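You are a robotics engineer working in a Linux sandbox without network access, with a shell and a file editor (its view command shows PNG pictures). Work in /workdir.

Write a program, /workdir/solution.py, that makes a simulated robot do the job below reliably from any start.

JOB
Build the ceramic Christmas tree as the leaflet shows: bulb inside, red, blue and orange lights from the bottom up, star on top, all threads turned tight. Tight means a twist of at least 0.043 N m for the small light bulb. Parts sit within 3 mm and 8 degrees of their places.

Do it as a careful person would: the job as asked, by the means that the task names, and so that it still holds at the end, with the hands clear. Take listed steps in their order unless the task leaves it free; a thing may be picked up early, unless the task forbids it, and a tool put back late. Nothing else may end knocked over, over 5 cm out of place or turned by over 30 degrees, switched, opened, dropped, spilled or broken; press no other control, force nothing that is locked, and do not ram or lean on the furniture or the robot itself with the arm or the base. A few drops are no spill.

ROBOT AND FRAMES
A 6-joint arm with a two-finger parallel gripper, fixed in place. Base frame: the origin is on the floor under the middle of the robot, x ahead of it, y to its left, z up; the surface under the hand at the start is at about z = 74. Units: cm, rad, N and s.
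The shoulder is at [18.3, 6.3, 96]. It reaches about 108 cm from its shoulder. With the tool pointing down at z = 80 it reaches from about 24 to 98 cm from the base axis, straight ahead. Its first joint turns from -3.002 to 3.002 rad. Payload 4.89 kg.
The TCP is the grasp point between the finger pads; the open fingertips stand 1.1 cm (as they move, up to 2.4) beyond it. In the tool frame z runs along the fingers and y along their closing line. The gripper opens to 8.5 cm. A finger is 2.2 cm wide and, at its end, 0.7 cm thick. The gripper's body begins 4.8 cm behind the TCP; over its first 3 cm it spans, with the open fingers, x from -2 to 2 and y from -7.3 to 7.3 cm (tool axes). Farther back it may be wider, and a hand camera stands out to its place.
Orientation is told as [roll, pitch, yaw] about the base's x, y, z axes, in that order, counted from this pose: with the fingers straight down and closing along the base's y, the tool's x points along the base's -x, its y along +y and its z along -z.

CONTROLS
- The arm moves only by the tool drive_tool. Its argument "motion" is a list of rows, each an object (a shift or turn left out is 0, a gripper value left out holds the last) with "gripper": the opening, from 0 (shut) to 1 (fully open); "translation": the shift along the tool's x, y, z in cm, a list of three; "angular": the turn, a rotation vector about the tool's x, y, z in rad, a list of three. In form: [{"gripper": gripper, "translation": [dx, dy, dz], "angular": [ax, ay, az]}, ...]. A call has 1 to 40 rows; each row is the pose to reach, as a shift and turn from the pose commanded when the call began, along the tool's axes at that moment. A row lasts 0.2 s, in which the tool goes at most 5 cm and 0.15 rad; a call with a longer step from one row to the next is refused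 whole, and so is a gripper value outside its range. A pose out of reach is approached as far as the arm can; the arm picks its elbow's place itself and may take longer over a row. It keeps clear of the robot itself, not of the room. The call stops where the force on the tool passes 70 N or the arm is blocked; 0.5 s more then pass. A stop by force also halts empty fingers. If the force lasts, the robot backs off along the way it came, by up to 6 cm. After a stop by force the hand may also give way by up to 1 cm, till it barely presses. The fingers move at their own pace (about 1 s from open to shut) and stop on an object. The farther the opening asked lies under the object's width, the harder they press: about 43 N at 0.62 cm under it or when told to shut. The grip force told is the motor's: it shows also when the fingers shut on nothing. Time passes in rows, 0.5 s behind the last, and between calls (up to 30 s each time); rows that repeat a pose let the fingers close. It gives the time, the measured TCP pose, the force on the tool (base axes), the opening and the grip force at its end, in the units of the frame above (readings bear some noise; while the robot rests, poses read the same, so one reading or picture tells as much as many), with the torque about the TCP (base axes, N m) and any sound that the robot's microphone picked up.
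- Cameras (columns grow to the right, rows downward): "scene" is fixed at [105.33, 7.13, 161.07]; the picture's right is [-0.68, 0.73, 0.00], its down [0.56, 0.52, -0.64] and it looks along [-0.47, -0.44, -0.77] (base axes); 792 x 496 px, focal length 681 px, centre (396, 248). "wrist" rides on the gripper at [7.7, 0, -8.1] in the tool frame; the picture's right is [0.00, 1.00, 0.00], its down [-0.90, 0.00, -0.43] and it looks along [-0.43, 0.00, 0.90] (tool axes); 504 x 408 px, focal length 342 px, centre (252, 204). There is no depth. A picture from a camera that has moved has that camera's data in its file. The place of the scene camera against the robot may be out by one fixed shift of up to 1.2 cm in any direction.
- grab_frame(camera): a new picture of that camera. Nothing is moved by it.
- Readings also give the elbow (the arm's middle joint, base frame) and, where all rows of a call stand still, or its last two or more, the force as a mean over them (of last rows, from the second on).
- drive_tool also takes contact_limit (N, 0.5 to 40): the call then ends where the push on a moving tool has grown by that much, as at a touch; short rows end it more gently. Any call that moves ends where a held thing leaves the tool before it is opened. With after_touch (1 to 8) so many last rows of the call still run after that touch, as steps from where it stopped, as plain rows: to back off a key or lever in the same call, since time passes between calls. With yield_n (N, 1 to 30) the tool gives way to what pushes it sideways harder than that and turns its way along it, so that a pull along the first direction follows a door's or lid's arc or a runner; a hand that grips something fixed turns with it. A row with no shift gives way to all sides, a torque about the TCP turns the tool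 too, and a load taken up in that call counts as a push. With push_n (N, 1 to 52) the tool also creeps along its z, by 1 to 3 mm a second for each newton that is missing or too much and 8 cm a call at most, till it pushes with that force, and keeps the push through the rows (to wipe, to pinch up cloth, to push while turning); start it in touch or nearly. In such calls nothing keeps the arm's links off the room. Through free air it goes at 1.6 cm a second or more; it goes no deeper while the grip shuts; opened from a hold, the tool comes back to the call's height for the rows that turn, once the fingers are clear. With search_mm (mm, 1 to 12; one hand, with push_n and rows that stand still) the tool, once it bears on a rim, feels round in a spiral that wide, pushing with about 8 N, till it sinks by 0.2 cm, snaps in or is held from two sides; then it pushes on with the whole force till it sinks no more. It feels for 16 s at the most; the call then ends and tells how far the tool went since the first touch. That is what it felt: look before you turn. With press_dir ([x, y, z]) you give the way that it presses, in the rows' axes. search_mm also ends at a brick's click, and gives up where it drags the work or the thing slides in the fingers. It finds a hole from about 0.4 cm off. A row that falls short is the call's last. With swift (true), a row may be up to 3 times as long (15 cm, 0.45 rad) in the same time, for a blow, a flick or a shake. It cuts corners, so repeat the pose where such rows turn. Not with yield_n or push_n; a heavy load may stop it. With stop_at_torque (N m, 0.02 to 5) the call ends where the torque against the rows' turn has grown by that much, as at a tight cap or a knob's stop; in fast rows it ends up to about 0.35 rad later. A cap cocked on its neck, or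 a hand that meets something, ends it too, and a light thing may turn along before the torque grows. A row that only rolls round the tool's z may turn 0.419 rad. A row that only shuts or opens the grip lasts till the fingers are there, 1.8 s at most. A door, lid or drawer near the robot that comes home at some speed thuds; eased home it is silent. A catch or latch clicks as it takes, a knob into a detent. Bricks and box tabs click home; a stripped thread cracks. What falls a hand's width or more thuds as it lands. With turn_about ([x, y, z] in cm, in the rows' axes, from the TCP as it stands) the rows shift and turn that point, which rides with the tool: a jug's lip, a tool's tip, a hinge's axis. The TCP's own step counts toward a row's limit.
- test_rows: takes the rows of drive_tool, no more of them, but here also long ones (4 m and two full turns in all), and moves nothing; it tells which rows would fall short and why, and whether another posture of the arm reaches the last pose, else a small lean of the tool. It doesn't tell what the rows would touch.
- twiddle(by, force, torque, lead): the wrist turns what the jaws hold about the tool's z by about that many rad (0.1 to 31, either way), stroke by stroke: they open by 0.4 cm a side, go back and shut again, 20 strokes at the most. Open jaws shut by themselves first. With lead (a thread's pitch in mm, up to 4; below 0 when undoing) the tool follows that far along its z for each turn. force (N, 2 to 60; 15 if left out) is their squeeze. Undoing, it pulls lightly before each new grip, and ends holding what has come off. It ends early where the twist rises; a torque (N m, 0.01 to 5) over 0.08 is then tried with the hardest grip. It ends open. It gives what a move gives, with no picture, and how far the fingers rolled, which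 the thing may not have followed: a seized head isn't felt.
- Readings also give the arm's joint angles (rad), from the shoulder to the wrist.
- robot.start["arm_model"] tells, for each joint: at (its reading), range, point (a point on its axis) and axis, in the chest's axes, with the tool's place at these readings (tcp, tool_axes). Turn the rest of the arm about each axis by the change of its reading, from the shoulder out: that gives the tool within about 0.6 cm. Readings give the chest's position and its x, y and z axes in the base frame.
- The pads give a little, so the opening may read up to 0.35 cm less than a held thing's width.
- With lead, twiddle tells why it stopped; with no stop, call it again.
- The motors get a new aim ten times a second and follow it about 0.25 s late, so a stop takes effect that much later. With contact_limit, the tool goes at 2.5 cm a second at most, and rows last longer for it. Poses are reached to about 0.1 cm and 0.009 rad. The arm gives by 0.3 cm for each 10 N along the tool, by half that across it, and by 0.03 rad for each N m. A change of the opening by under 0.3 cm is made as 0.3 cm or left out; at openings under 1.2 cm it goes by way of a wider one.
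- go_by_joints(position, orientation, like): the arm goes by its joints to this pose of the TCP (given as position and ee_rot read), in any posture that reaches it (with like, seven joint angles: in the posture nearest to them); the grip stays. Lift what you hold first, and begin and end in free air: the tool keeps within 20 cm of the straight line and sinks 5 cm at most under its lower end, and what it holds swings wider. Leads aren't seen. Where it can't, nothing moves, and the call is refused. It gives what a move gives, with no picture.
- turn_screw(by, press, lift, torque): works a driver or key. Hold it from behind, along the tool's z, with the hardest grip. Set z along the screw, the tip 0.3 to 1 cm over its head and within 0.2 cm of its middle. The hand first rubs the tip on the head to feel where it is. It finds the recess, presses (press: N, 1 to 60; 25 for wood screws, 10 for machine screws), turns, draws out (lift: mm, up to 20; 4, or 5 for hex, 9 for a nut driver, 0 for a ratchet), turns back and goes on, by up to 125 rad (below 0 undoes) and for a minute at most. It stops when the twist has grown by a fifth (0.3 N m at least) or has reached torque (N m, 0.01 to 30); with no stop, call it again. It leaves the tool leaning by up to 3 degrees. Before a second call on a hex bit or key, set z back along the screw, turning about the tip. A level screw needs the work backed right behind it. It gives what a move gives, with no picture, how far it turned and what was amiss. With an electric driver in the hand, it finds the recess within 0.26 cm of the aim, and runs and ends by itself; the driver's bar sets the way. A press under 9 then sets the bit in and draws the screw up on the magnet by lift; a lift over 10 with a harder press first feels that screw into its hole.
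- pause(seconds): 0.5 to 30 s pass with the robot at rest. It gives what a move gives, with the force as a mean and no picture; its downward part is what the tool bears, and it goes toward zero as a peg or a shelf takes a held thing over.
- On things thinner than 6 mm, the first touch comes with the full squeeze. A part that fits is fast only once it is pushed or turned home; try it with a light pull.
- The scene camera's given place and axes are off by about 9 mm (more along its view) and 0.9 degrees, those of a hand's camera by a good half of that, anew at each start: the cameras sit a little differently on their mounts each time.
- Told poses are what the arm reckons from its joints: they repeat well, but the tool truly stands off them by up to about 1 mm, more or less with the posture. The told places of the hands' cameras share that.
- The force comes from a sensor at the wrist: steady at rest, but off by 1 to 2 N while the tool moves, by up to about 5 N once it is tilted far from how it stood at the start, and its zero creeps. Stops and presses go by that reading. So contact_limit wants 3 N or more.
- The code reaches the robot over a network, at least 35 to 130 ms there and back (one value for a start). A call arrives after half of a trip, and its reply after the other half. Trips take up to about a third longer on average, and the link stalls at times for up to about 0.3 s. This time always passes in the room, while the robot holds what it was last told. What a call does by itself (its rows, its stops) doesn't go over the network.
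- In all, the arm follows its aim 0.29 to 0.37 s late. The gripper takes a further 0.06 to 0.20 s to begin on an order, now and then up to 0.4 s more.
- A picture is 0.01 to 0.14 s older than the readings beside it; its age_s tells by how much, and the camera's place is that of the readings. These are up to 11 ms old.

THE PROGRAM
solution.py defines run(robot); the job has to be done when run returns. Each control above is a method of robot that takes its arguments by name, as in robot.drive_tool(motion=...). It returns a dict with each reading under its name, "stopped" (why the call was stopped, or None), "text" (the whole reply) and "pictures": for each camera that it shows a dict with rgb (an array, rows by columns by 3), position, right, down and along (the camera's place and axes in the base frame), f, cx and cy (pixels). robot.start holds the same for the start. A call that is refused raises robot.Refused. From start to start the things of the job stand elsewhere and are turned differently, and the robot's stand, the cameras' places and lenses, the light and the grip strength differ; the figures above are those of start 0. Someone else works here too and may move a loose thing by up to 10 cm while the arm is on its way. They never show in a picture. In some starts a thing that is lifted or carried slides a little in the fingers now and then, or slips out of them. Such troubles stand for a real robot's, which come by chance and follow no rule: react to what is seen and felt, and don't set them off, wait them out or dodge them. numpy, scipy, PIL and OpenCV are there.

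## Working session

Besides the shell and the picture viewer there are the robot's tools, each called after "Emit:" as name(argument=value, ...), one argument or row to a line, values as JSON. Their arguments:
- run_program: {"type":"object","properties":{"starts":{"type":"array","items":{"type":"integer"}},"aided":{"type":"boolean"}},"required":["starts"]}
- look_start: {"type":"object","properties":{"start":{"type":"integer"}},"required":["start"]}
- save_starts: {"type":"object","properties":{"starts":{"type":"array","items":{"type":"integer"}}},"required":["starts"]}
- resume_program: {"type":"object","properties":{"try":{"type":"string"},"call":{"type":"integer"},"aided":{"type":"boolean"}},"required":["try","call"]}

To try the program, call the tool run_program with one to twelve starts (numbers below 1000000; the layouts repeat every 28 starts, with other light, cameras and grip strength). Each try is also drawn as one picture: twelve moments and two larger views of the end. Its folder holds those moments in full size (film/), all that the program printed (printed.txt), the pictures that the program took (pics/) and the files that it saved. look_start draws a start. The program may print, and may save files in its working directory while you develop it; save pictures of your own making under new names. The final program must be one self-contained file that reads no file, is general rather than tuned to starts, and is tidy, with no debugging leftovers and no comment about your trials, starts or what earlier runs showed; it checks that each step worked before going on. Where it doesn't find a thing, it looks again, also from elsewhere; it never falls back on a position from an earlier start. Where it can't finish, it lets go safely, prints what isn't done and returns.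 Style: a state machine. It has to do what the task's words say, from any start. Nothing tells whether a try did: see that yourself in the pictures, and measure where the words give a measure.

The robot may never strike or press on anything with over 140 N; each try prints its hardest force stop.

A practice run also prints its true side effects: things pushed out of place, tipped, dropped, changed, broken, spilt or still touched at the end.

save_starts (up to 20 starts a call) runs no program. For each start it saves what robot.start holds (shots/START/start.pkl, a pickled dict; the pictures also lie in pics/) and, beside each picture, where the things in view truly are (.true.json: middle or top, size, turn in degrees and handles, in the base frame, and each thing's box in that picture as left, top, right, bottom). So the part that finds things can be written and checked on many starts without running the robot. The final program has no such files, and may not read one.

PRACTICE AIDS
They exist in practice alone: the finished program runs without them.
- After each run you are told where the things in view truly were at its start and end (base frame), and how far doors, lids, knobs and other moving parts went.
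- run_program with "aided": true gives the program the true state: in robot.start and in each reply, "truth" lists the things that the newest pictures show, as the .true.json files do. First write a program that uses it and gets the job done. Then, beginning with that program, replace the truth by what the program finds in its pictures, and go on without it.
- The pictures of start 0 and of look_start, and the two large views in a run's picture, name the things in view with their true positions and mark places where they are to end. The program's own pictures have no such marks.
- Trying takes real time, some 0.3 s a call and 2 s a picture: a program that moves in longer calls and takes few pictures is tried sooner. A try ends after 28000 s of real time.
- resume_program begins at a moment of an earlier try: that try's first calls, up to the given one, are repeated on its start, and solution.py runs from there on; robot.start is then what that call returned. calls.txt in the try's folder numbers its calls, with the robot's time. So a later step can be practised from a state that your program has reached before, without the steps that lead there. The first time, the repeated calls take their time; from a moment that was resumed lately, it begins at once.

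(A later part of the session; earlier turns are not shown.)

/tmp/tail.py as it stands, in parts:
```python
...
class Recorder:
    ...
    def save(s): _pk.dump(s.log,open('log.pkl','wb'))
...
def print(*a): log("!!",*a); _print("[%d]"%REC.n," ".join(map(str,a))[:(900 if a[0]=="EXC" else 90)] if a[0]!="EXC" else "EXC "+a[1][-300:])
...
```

View /tmp/a448.png

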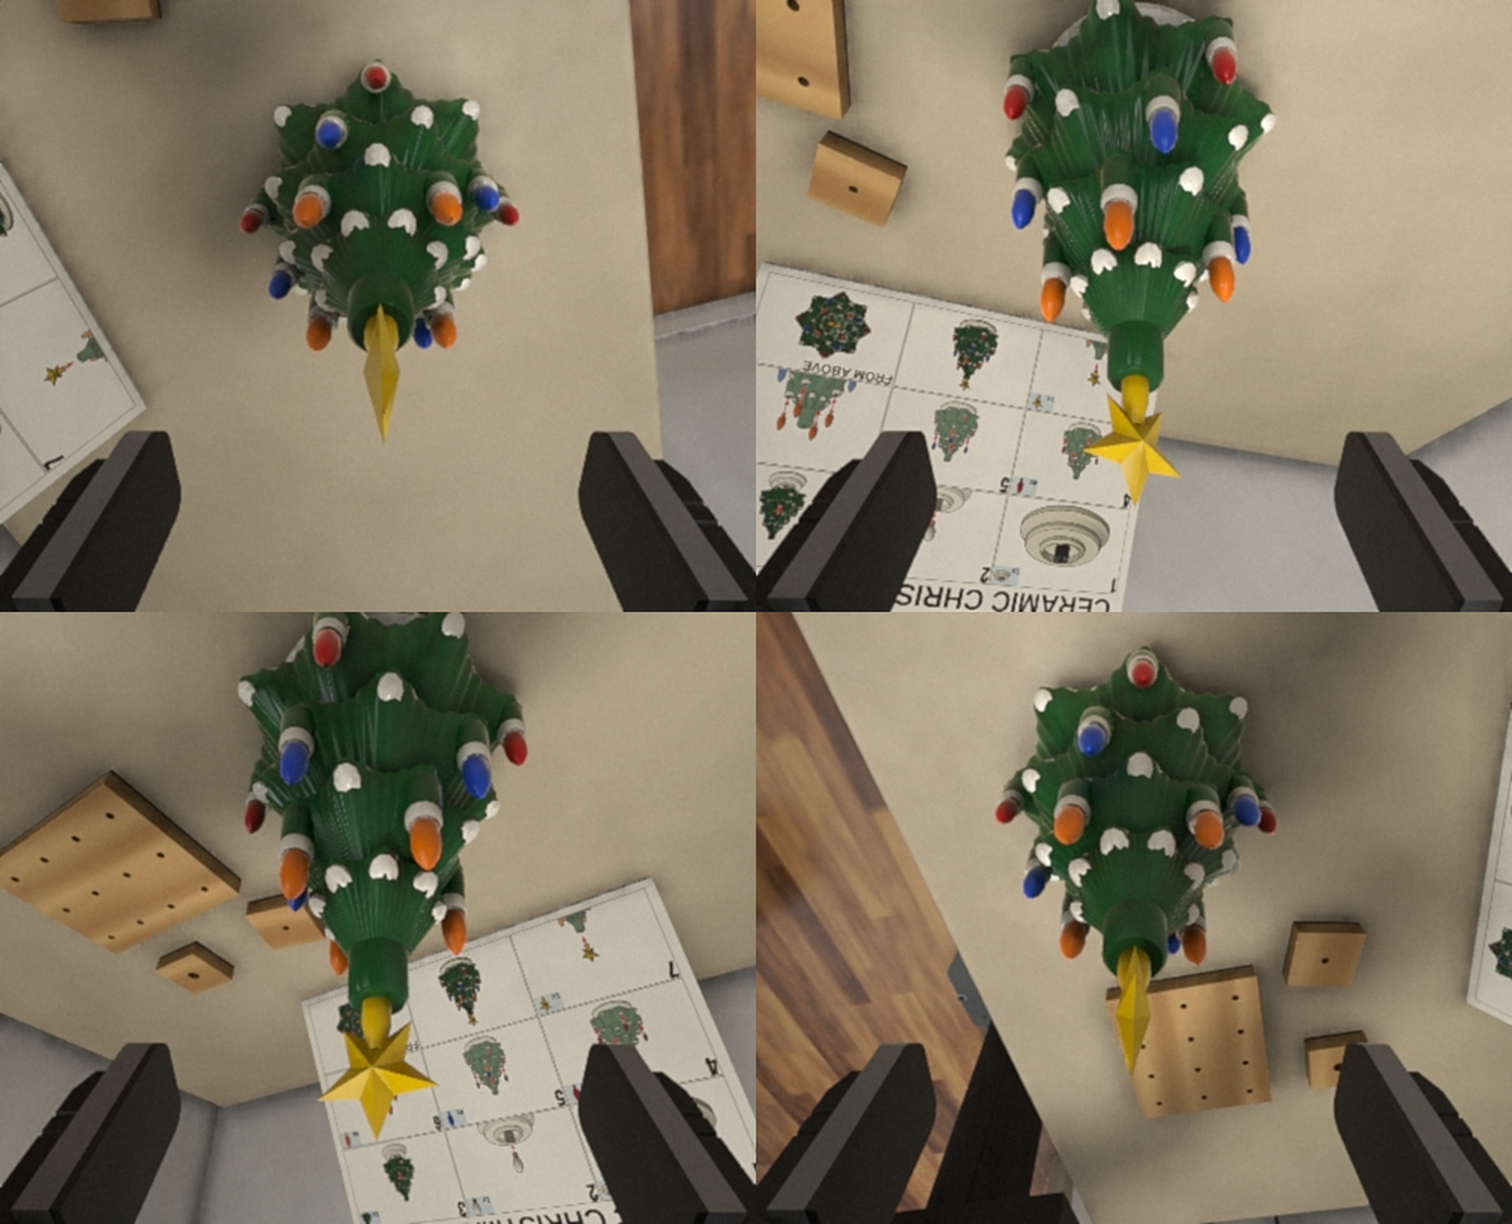

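View /tmp/a452.png

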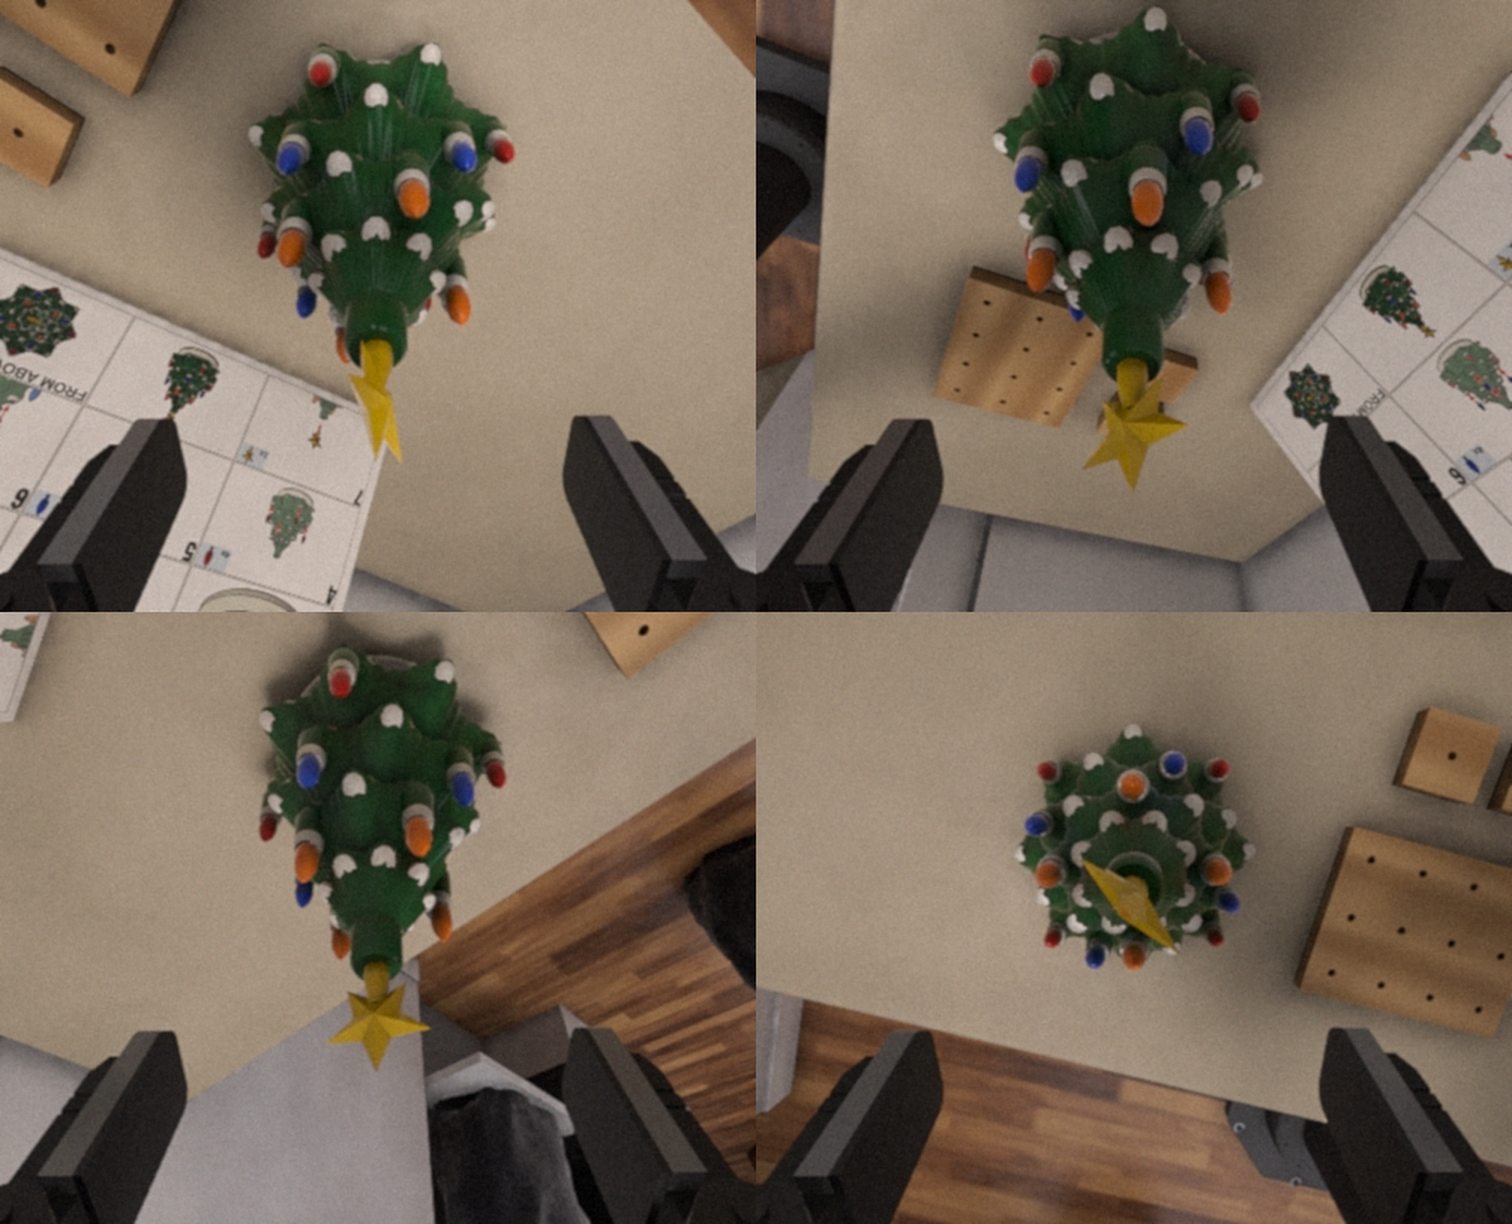

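```bash
cd /workdir && sed -n 1,140p runs/071_start427/calls.txt | cut -c1-200; echo; sed -n 1,80p runs/071_start433/calls.txt | cut -c1-200; grep -n "did not close" -B25 -A8 solution.py | sed -n 1,90p
```

```text
1 0.1 s grab_frame
2 3.5 s drive_tool
3 3.6 s grab_frame
4 3.9 s grab_frame
5 9.0 s drive_tool
6 9.1 s grab_frame
7 13.6 s drive_tool
8 13.7 s grab_frame
9 16.9 s drive_tool
10 17.0 s grab_frame
11 20.9 s drive_tool
12 21.0 s grab_frame
13 24.5 s drive_tool
14 24.6 s grab_frame
15 28.4 s drive_tool
16 28.5 s grab_frame
17 34.2 s drive_tool
18 34.3 s grab_frame
19 37.9 s drive_tool
20 38.0 s grab_frame
21 44.2 s drive_tool
22 46.9 s drive_tool
23 47.0 s grab_frame
24 50.7 s drive_tool
25 50.8 s grab_frame
26 57.5 s drive_tool
27 57.6 s grab_frame
28 63.0 s drive_tool
29 63.0 s grab_frame
30 65.2 s drive_tool
31 65.3 s grab_frame
32 75.0 s drive_tool
33 75.1 s grab_frame
34 78.9 s drive_tool
35 79.0 s grab_frame
36 82.8 s drive_tool
37 82.9 s grab_frame
38 86.7 s drive_tool
39 86.8 s grab_frame
40 89.8 s drive_tool
41 89.8 s grab_frame
42 92.4 s drive_tool
43 92.5 s grab_frame
44 95.7 s drive_tool
45 95.8 s grab_frame
46 105.7 s drive_tool
47 105.8 s grab_frame
48 110.2 s drive_tool
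49 110.3 s grab_frame
50 114.1 s drive_tool
51 114.2 s grab_frame
52 132.0 s drive_tool
53 133.8 s drive_tool
54 133.8 s grab_frame
55 135.4 s drive_tool
56 138.6 s drive_tool
57 140.2 s drive_tool
58 141.9 s drive_tool
59 144.1 s drive_tool
60 146.1 s drive_tool
61 149.3 s drive_tool
62 152.2 s drive_tool
63 153.5 s drive_tool
64 155.8 s drive_tool
65 158.0 s drive_tool
66 160.0 s drive_tool
67 160.1 s grab_frame
68 163.5 s drive_tool
69 163.6 s grab_frame
70 166.8 s drive_tool
71 167.0 s grab_frame
72 170.7 s drive_tool
73 170.8 s grab_frame
74 175.8 s drive_tool
75 175.9 s grab_frame
76 178.6 s drive_tool
77 182.2 s drive_tool
78 182.3 s grab_frame
79 183.9 s drive_tool
80 187.1 s drive_tool
81 188.4 s drive_tool
82 189.6 s drive_tool
83 190.9 s drive_tool
84 194.0 s drive_tool
85 194.1 s grab_frame
86 197.0 s drive_tool
87 198.9 s drive_tool
88 199.0 s grab_frame
89 203.9 s drive_tool
90 204.0 s grab_frame
91 208.2 s drive_tool
92 208.3 s grab_frame
93 213.3 s drive_tool
94 213.4 s grab_frame
95 216.9 s drive_tool
96 217.0 s grab_frame
97 223.1 s drive_tool
98 226.0 s drive_tool
99 226.2 s grab_frame
100 230.9 s drive_tool
101 231.0 s grab_frame
102 237.2 s drive_tool
103 237.3 s grab_frame
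104 241.1 s drive_tool
105 241.2 s grab_frame
106 247.2 s drive_tool
107 247.3 s grab_frame
108 251.7 s drive_tool
109 251.8 s grab_frame
110 258.2 s drive_tool
111 258.3 s grab_frame
112 263.5 s drive_tool
113 263.6 s grab_frame
114 267.1 s drive_tool
115 267.2 s grab_frame
116 270.0 s drive_tool
117 270.0 s grab_frame
118 283.8 s drive_tool
119 283.9 s grab_frame
120 287.5 s drive_tool
121 287.6 s grab_frame
122 291.2 s drive_tool
123 291.2 s grab_frame
124 294.4 s drive_tool
125 294.5 s grab_frame
126 296.8 s drive_tool
127 296.8 s grab_frame
128 299.5 s drive_tool
129 303.1 s drive_tool
130 303.4 s grab_frame
131 304.9 s drive_tool
132 306.3 s drive_tool
133 307.6 s drive_tool
134 309.0 s drive_tool
135 312.2 s drive_tool
136 314.0 s drive_tool
137 316.3 s drive_tool
138 321.7 s drive_tool
139 321.8 s grab_frame
140 323.4 s drive_tool

1 0.1 s grab_frame
2 2.2 s drive_tool
3 2.4 s grab_frame
4 2.6 s grab_frame
5 6.0 s drive_tool
6 6.1 s grab_frame
7 10.4 s drive_tool
8 10.5 s grab_frame
9 13.4 s drive_tool
10 13.6 s grab_frame
11 16.4 s drive_tool
12 16.5 s grab_frame
13 19.6 s drive_tool
14 19.7 s grab_frame
15 24.7 s drive_tool
16 24.8 s grab_frame
17 31.4 s drive_tool
18 31.5 s grab_frame
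19 34.7 s drive_tool
20 34.8 s grab_frame
21 40.3 s drive_tool
22 40.5 s grab_frame
23 46.6 s drive_tool
24 46.7 s grab_frame
25 50.1 s drive_tool
26 50.2 s grab_frame
27 56.8 s drive_tool
28 56.9 s grab_frame
29 63.8 s drive_tool
30 63.9 s grab_frame
31 69.8 s drive_tool
32 70.0 s grab_frame
33 75.1 s drive_tool
34 75.2 s grab_frame
35 80.4 s drive_tool
36 80.5 s grab_frame
37 91.1 s drive_tool
38 91.2 s grab_frame
39 95.4 s drive_tool
40 95.5 s grab_frame
41 98.7 s drive_tool
42 98.8 s grab_frame
43 102.2 s drive_tool
44 102.4 s grab_frame
45 105.6 s drive_tool
46 105.7 s grab_frame
47 108.3 s drive_tool
48 108.4 s grab_frame
49 113.6 s drive_tool
50 115.2 s drive_tool
51 115.2 s grab_frame
52 125.8 s drive_tool
53 125.9 s grab_frame
54 129.3 s drive_tool
55 129.4 s grab_frame
56 132.4 s drive_tool
57 132.5 s grab_frame
58 144.6 s drive_tool
59 149.4 s drive_tool
60 149.5 s grab_frame
61 152.0 s drive_tool
62 152.1 s grab_frame
63 154.3 s drive_tool
64 156.3 s drive_tool
65 156.4 s grab_frame
66 162.8 s drive_tool
67 162.9 s grab_frame
68 166.5 s drive_tool
69 166.6 s grab_frame
70 171.6 s drive_tool
71 171.8 s grab_frame
72 176.8 s drive_tool
73 176.9 s grab_frame
74 181.6 s drive_tool
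75 181.9 s grab_frame
76 186.2 s drive_tool
77 186.5 s grab_frame
78 192.8 s drive_tool
79 192.9 s grab_frame
80 196.5 s drive_tool
2137-    def grasp(self, thing, hold):
2138-        """Close the fingers on a part; returns the way by which they came."""
2139-        arm, world, kind = self.arm, self.world, thing.kind
2140-        way = way_to_pick(thing, hold, world.around(thing))
2141-        if way is None:
2142-            raise Setback(f"the hand does not get at the {kind.name}")
2143-        arm.travel(way.hover, world.obstacles(), hold.opening)
2144-        if kind not in (TREE, STAR):
2145-            thing.pose = way.place
2146-        way.hand = way.hand.shifted(self.last_look(thing, hold))
2147-        self.place_exactly(way.hand.shifted(way.exit * 0.75))
2148-        if arm.move(way.hand, 0.45, touch=5.0):
2149-            if norm(arm.pose.p - way.hand.p) > 0.45:
2150-                raise Setback(f"the fingers met something on the way to the {kind.name}")
2151-            arm.shift(0.12 * UP)
2152-        elif kind is STAR and hold.lying:   # it lies askew, with its points on the ground
2153-            arm.shift(-1.5 * UP, 0.1, touch=3.5)
2154-            arm.shift((fingertip(kind.lying_grip.width) - fingertip(hold.opening) - 0.1) * UP)
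2155-        self.close(hold)
2156-        held = arm.pose.inverse() @ thing.pose
2157-        held.p[1] -= (held @ hold.grip.frame).p[1]
2158-        arm.load, self.hold = Thing(kind, held), hold
2159-        self.taken_from, self.taken_so = thing.pose, held
2160-        if not self.still_holds():
2161-            arm.load = None
2162:            raise Setback(f"the fingers did not close on the {kind.name}")
2163-        world.remove(thing)
2164-        return way
2165-
2166-    def close(self, hold):
2167-        """Squeeze the part; a weak grip, or a part that turns between the pads, asks for more."""
2168-        arm, kind = self.arm, hold.kind
2169-        asked = max(hold.grip.width - kind.squeeze, 0.0)
2170-        arm.grip(asked)
```

```bash
cd /workdir && python - <<'E'
import glob,re
from PIL import Image, ImageDraw
def tile(run,lo,hi,out):
    fs=[f for f in sorted(glob.glob(f'runs/{run}/pics/*wrist.png')) if lo<=int(f.split('/')[-1][:3])<=hi][:9]
    print(fs)
    ims=[Image.open(f).convert('RGB') for f in fs]
    w,h=ims[0].size
    t=Image.new('RGB',(3*w,3*h))
    for i,(im,f) in enumerate(zip(ims,fs)):
        ImageDraw.Draw(im).text((4,4),f.split('/')[-1],fill=(255,0,0))
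        t.paste(im,((i%3)*w,(i//3)*h))
    t.save(out)
tile('071_start427',72,101,'/tmp/b427.png')
tile('071_start433',44,70,'/tmp/b433.png')
E
ls runs/071_start427/pics | head -70 | tr '\n' ' '
```

```text
['runs/071_start427/pics/085_wrist.png', 'runs/071_start427/pics/087_wrist.png', 'runs/071_start427/pics/090_wrist.png', 'runs/071_start427/pics/092_wrist.png', 'runs/071_start427/pics/095_wrist.png', 'runs/071_start427/pics/098_wrist.png']
['runs/071_start433/pics/044_wrist.png', 'runs/071_start433/pics/047_wrist.png', 'runs/071_start433/pics/050_wrist.png', 'runs/071_start433/pics/052_wrist.png', 'runs/071_start433/pics/055_wrist.png', 'runs/071_start433/pics/057_wrist.png', 'runs/071_start433/pics/060_wrist.png', 'runs/071_start433/pics/062_wrist.png', 'runs/071_start433/pics/066_wrist.png']
000_scene.json 000_scene.png 000_wrist.json 000_wrist.png 001_scene.json 001_scene.png 003_scene.json 003_scene.png 004_scene.json 004_scene.png 007_wrist.json 007_wrist.png 009_wrist.json 009_wrist.png 012_wrist.json 012_wrist.png 014_wrist.json 014_wrist.png 017_wrist.json 017_wrist.png 019_wrist.json 019_wrist.png 022_wrist.json 022_wrist.png 024_wrist.json 024_wrist.png 028_wrist.json 028_wrist.png 031_wrist.json 031_wrist.png 034_wrist.json 034_wrist.png 037_wrist.json 037_wrist.png 039_wrist.json 039_wrist.png 042_wrist.json 042_wrist.png 044_wrist.json 044_wrist.png 047_wrist.json 047_wrist.png 049_wrist.json 049_wrist.png 052_wrist.json 052_wrist.png 054_wrist.json 054_wrist.png 057_wrist.json 057_wrist.png 060_wrist.json 060_wrist.png 062_wrist.json 062_wrist.png 065_wrist.json 065_wrist.png 069_wrist.json 069_wrist.png 085_wrist.json 085_wrist.png 087_wrist.json 087_wrist.png 090_wrist.json 090_wrist.png 092_wrist.json 092_wrist.png 095_wrist.json 095_wrist.png 098_wrist.json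 098_wrist.png 
```

View /tmp/b427.png

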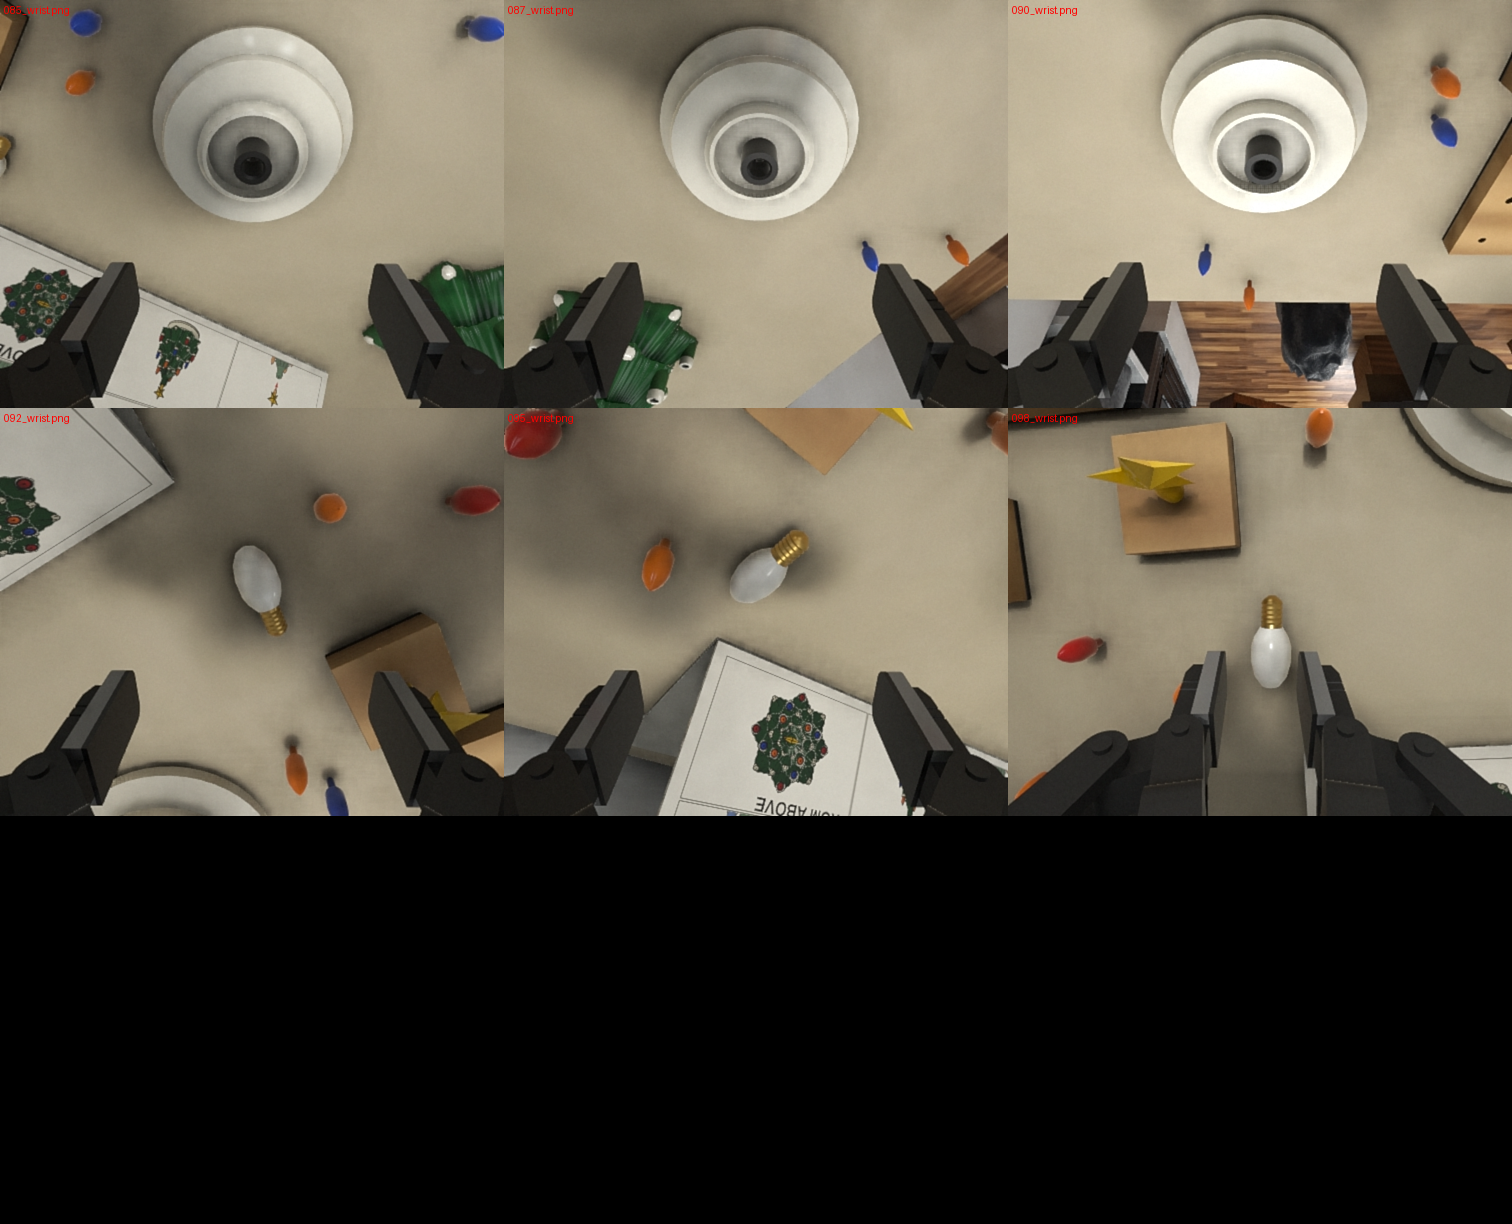

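View /tmp/b433.png

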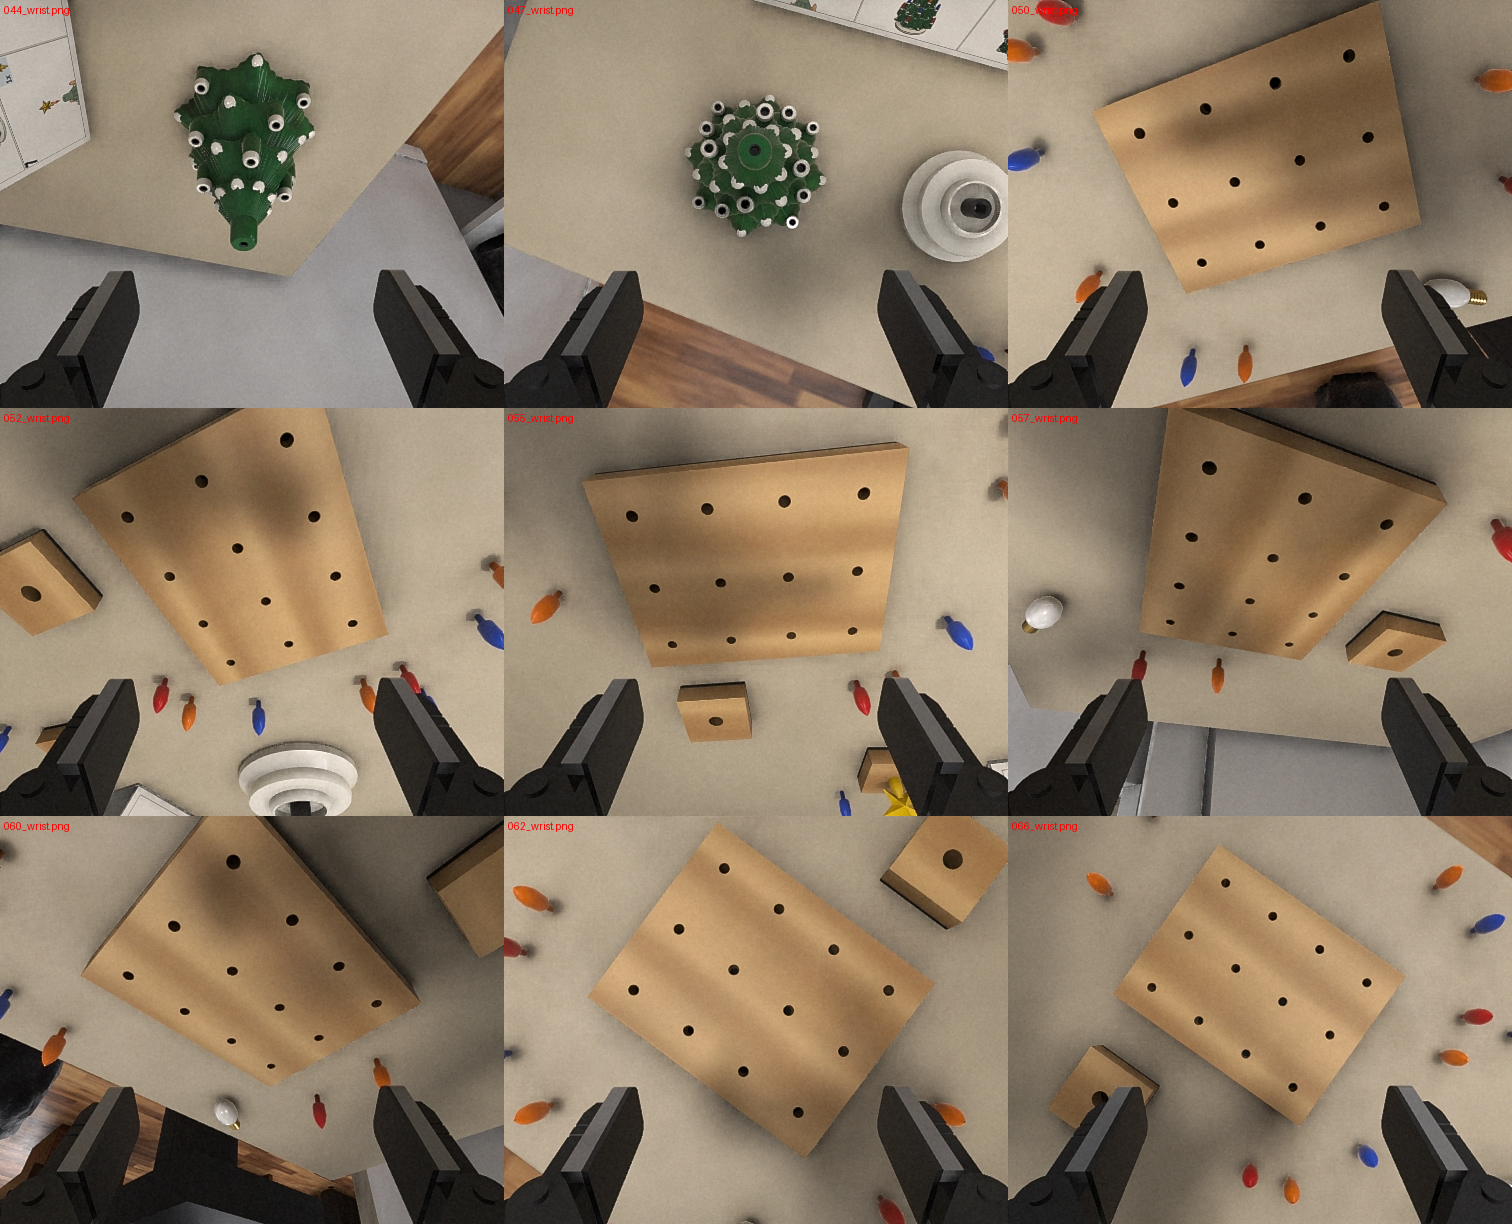

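```bash
cd /workdir && python - <<'E'
import glob,re
from PIL import Image, ImageDraw
def tile(run,lo,hi,out,n=9):
    fs=[f for f in sorted(glob.glob(f'runs/{run}/pics/*wrist.png')) if lo<=int(f.split('/')[-1][:3])<=hi][:n]
    print(fs)
    ims=[Image.open(f).convert('RGB') for f in fs]
    w,h=ims[0].size
    t=Image.new('RGB',(3*w,((len(ims)+2)//3)*h))
    for i,(im,f) in enumerate(zip(ims,fs)):
        ImageDraw.Draw(im).text((4,4),f.split('/')[-1],fill=(255,0,0))
        t.paste(im,((i%3)*w,(i//3)*h))
    t.save(out)
tile('071_start427',98,135,'/tmp/b427.png',9)
tile('071_start433',67,120,'/tmp/b433.png',12)
E
grep -n "is not where it was" -B22 -A6 solution.py | sed -n 1,110p
```

```text
['runs/071_start427/pics/098_wrist.png', 'runs/071_start427/pics/109_wrist.png', 'runs/071_start427/pics/111_wrist.png', 'runs/071_start427/pics/114_wrist.png', 'runs/071_start427/pics/116_wrist.png', 'runs/071_start427/pics/118_wrist.png', 'runs/071_start427/pics/122_wrist.png', 'runs/071_start427/pics/124_wrist.png', 'runs/071_start427/pics/127_wrist.png']
['runs/071_start433/pics/069_wrist.png', 'runs/071_start433/pics/071_wrist.png', 'runs/071_start433/pics/073_wrist.png', 'runs/071_start433/pics/078_wrist.png', 'runs/071_start433/pics/083_wrist.png', 'runs/071_start433/pics/086_wrist.png', 'runs/071_start433/pics/088_wrist.png', 'runs/071_start433/pics/091_wrist.png', 'runs/071_start433/pics/093_wrist.png', 'runs/071_start433/pics/096_wrist.png', 'runs/071_start433/pics/098_wrist.png', 'runs/071_start433/pics/101_wrist.png']
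1207-    guesses = [upright((rough[0] + x, rough[1] + y, z), yaw) for x in offsets for y in offsets
1208-               for z in heights for yaw in np.arange(0.0, np.pi / 2, 0.07)]
1209-    guess = guesses[np.argmax(match_pattern(pattern, guesses, sightings, 0.7))]
1210-    pose, pairs = fit_pattern(pattern, guess, sightings, np.array([1, 1, 0.3, 0.015, 0.015, 0.2]))
1211-    return pose, sum(len(indices) for _, indices, _ in pairs)
1212-
1213-
1214-def shows_colour(part, pictures):
1215-    """Whether most of the pictures have the part's colour at its middle."""
1216-    colour = "brass" if part.kind is STAR else part.kind.colour     # edge on, the star is pale
1217-    return colour_share(colour, part.spot + ring(0.2, 0.0, 6), pictures) > 0.4
1218-
1219-
1220-def socket_is_empty(foot, pictures):
1221-    """Whether the pictures look into the dark mouth of the foot's socket."""
1222-    return colour_share("dark", foot @ ring(0.55, SOCKET_HEIGHT + 0.3, 12), pictures) > 0.4
1223-
1224-
1225-def find_hole(picture, hole):
1226-    """Where the picture shows the mouth of a hole."""
1227-    mouth = hole.mouth
1228-    if hole.colour and colour_share(hole.colour, mouth + ring(0.9, -0.3, 12), [picture]) < 0.6:
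1229:        raise Setback("the hole is not where it was")
1230-    if hole.radius is None:
1231-        return mouth
1232-    pixels = dot_sightings([picture], [mouth], mouth, 2 * hole.radius)[0][1]
1233-    places = [place for place in picture.on_plane(pixels, mouth[2]) if apart(place, mouth) < 0.7]
1234-    return min(places, key=lambda place: apart(place, mouth), default=mouth)
1235-
--
1657-        pose, self.calibrated = calibrate(camera, world.board.pose, pictures)
1658-        if not self.calibrated:
1659-            camera.mount = Pose()
1660-            raise Setback("the holes of the board do not fit the pictures")
1661-        for thing in [world.leaflet, world.foot] + world.blocks:
1662-            thing.pose.p[2] = pose.p[2]
1663-        world.board.pose, world.table = pose, pose.p[2]
1664-        return pictures
1665-
1666-    def inspect(self, thing):
1667-        """Measure a loose part, and its neighbours, from near by; False if it has moved."""
1668-        world, before, pictures = self.world, thing.spot, []
1669-        others = [other for other in world.loose + [world.bulb] if other not in (None, thing)]
1670-        for _ in range(2):
1671-            pictures += self.circle(before, 17.0, 2, 3.2, 0.55)
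1672-            fresh = [seen for seen in world.find_loose(pictures)
1673-                     if not any(other.kind is seen.kind and norm(other.spot - seen.spot) < 1.2
1674-                                for other in others)]
1675-            alike = [seen for seen in fresh if seen.kind is thing.kind]
1676-            if alike:
1677-                break
1678-        else:
1679:            raise Setback(f"the {thing.kind.name} is not where it was")
1680-        same = min(alike, key=lambda seen: norm(seen.spot - before))
1681-        thing.pose = same.pose
1682-        world.loose += [seen for seen in fresh if seen is not same and seen.kind is not BULB]
1683-        return norm(thing.spot - before) < 1.0
1684-
1685-    def inspect_foot(self):
1686-        """Measure the foot, and see whether the bulb is in its socket."""
1687-        world = self.world
1688-        pictures = self.circle(world.foot.pose @ (SOCKET_HEIGHT * UP), 20.0, 3, radius=5.5)
1689-        for reach in (14.0, 36.0):
1690-            rough = Thing(FOOT, measure_flat(world.foot, pictures, reach=reach)[0])
1691-            pose, share = measure_flat(rough, pictures, reach=5.0)
1692-            if share > 0.5:
1693-                break
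1694-        else:
1695:            raise Setback("the foot is not where it was")
1696-        world.foot.pose = pose
1697-        if socket_is_empty(world.foot.pose, pictures):
1698-            world.bulb, world.bulb_tight = None, False
1699-        else:
1700-            depth = THREAD_LENGTH if world.bulb_tight else BULB.stem
1701-            world.bulb = Thing(BULB, world.foot.pose @ Pose((SOCKET_HEIGHT - depth) * UP))
1702-            world.loose = [thing for thing in world.loose if thing.kind is not BULB]
1703-
1704-    def inspect_star(self):
1705-        """Measure the star on the top of the tree."""
1706-        place = seat(self.world.tree.pose, TOP)
1707-        pose, share = measure_small(STAR, place.spot, self.circle(place.spot, 17.0, 2, 4.0, 0.7),
1708-                                    place.pose.p[2])
1709-        if share < 0.5:
1710-            raise Setback("the star is not on the tree")
1711-        return Thing(STAR, pose)
1712-
1713-    def inspect_tree(self):
1714-        """Measure the tree, and see which of its places have their part."""
1715-        world = self.world
1716-        known, in_work = world.tree.pose, world.tree_on_foot or world.fitted
1717-        pictures = self.circle(known @ (12.0 * UP), 27.0, 4 if in_work else 2,
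1718-                               radius=19.0, variety=0.9)
1719-        pose, count = measure_tree(known.p, [known.p[2]], pictures, 1.5)
1720-        if count < 3 * len(pictures):
1721:            raise Setback("the tree is not where it was")
1722-        world.move_tree(pose)
1723-        if in_work:
1724-            self.count_parts(pictures)
1725-
1726-    def count_parts(self, pictures):
1727-        """Judge each place of the tree by the pictures in which nothing hides it."""
--
2191-        self.arm.shift(way_down, 0.2, touch=self.arm.load.kind.firm)
2192-        return self.let_go(5.0 * UP)
2193-
2194-    def nudge(self, thing, hold, goal):
2195-        """Lift a standing part a little, and set it down at a point close by."""
2196-        arm, offset = self.arm, goal - thing.pose.p
2197-        self.grasp(thing, hold)
2198-        arm.shift(0.6 * UP, 0.3)
```

View /tmp/b427.png

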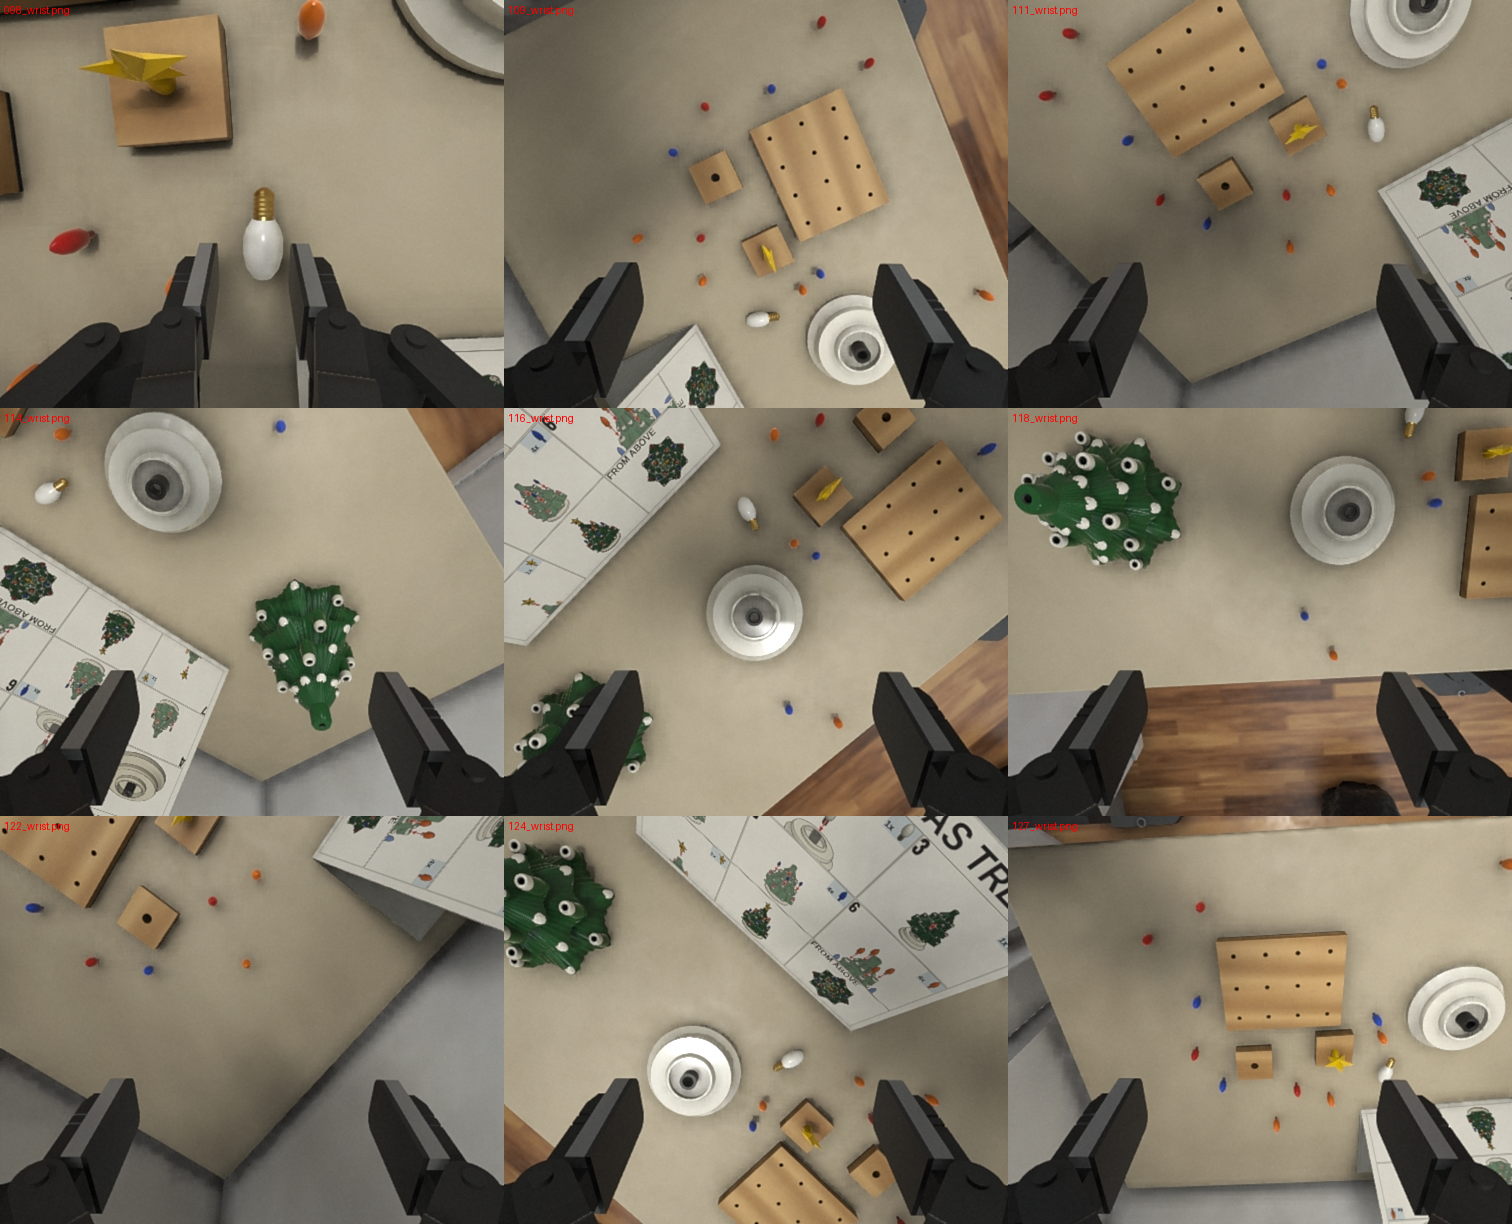

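View /tmp/b433.png

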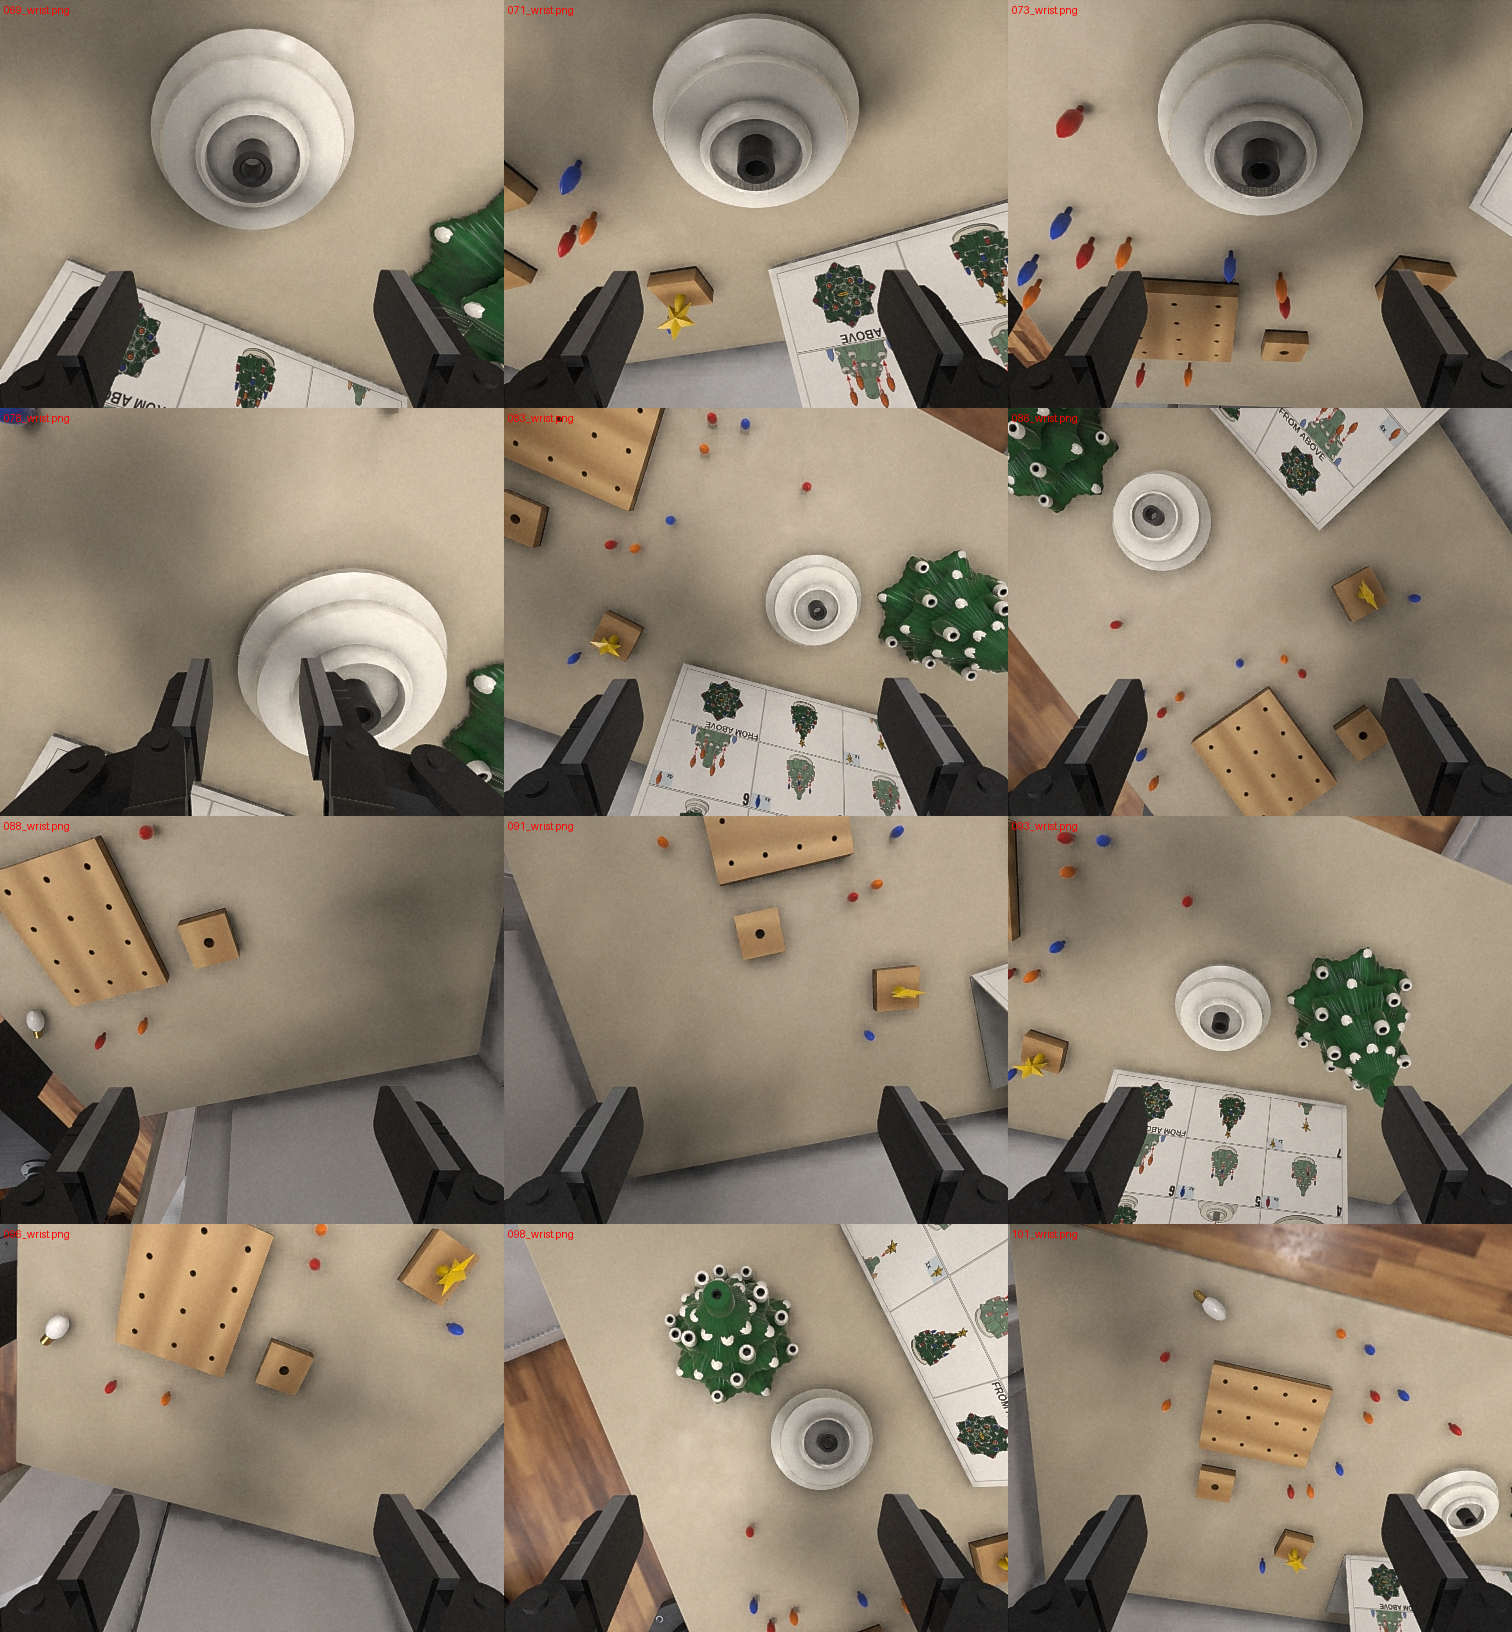

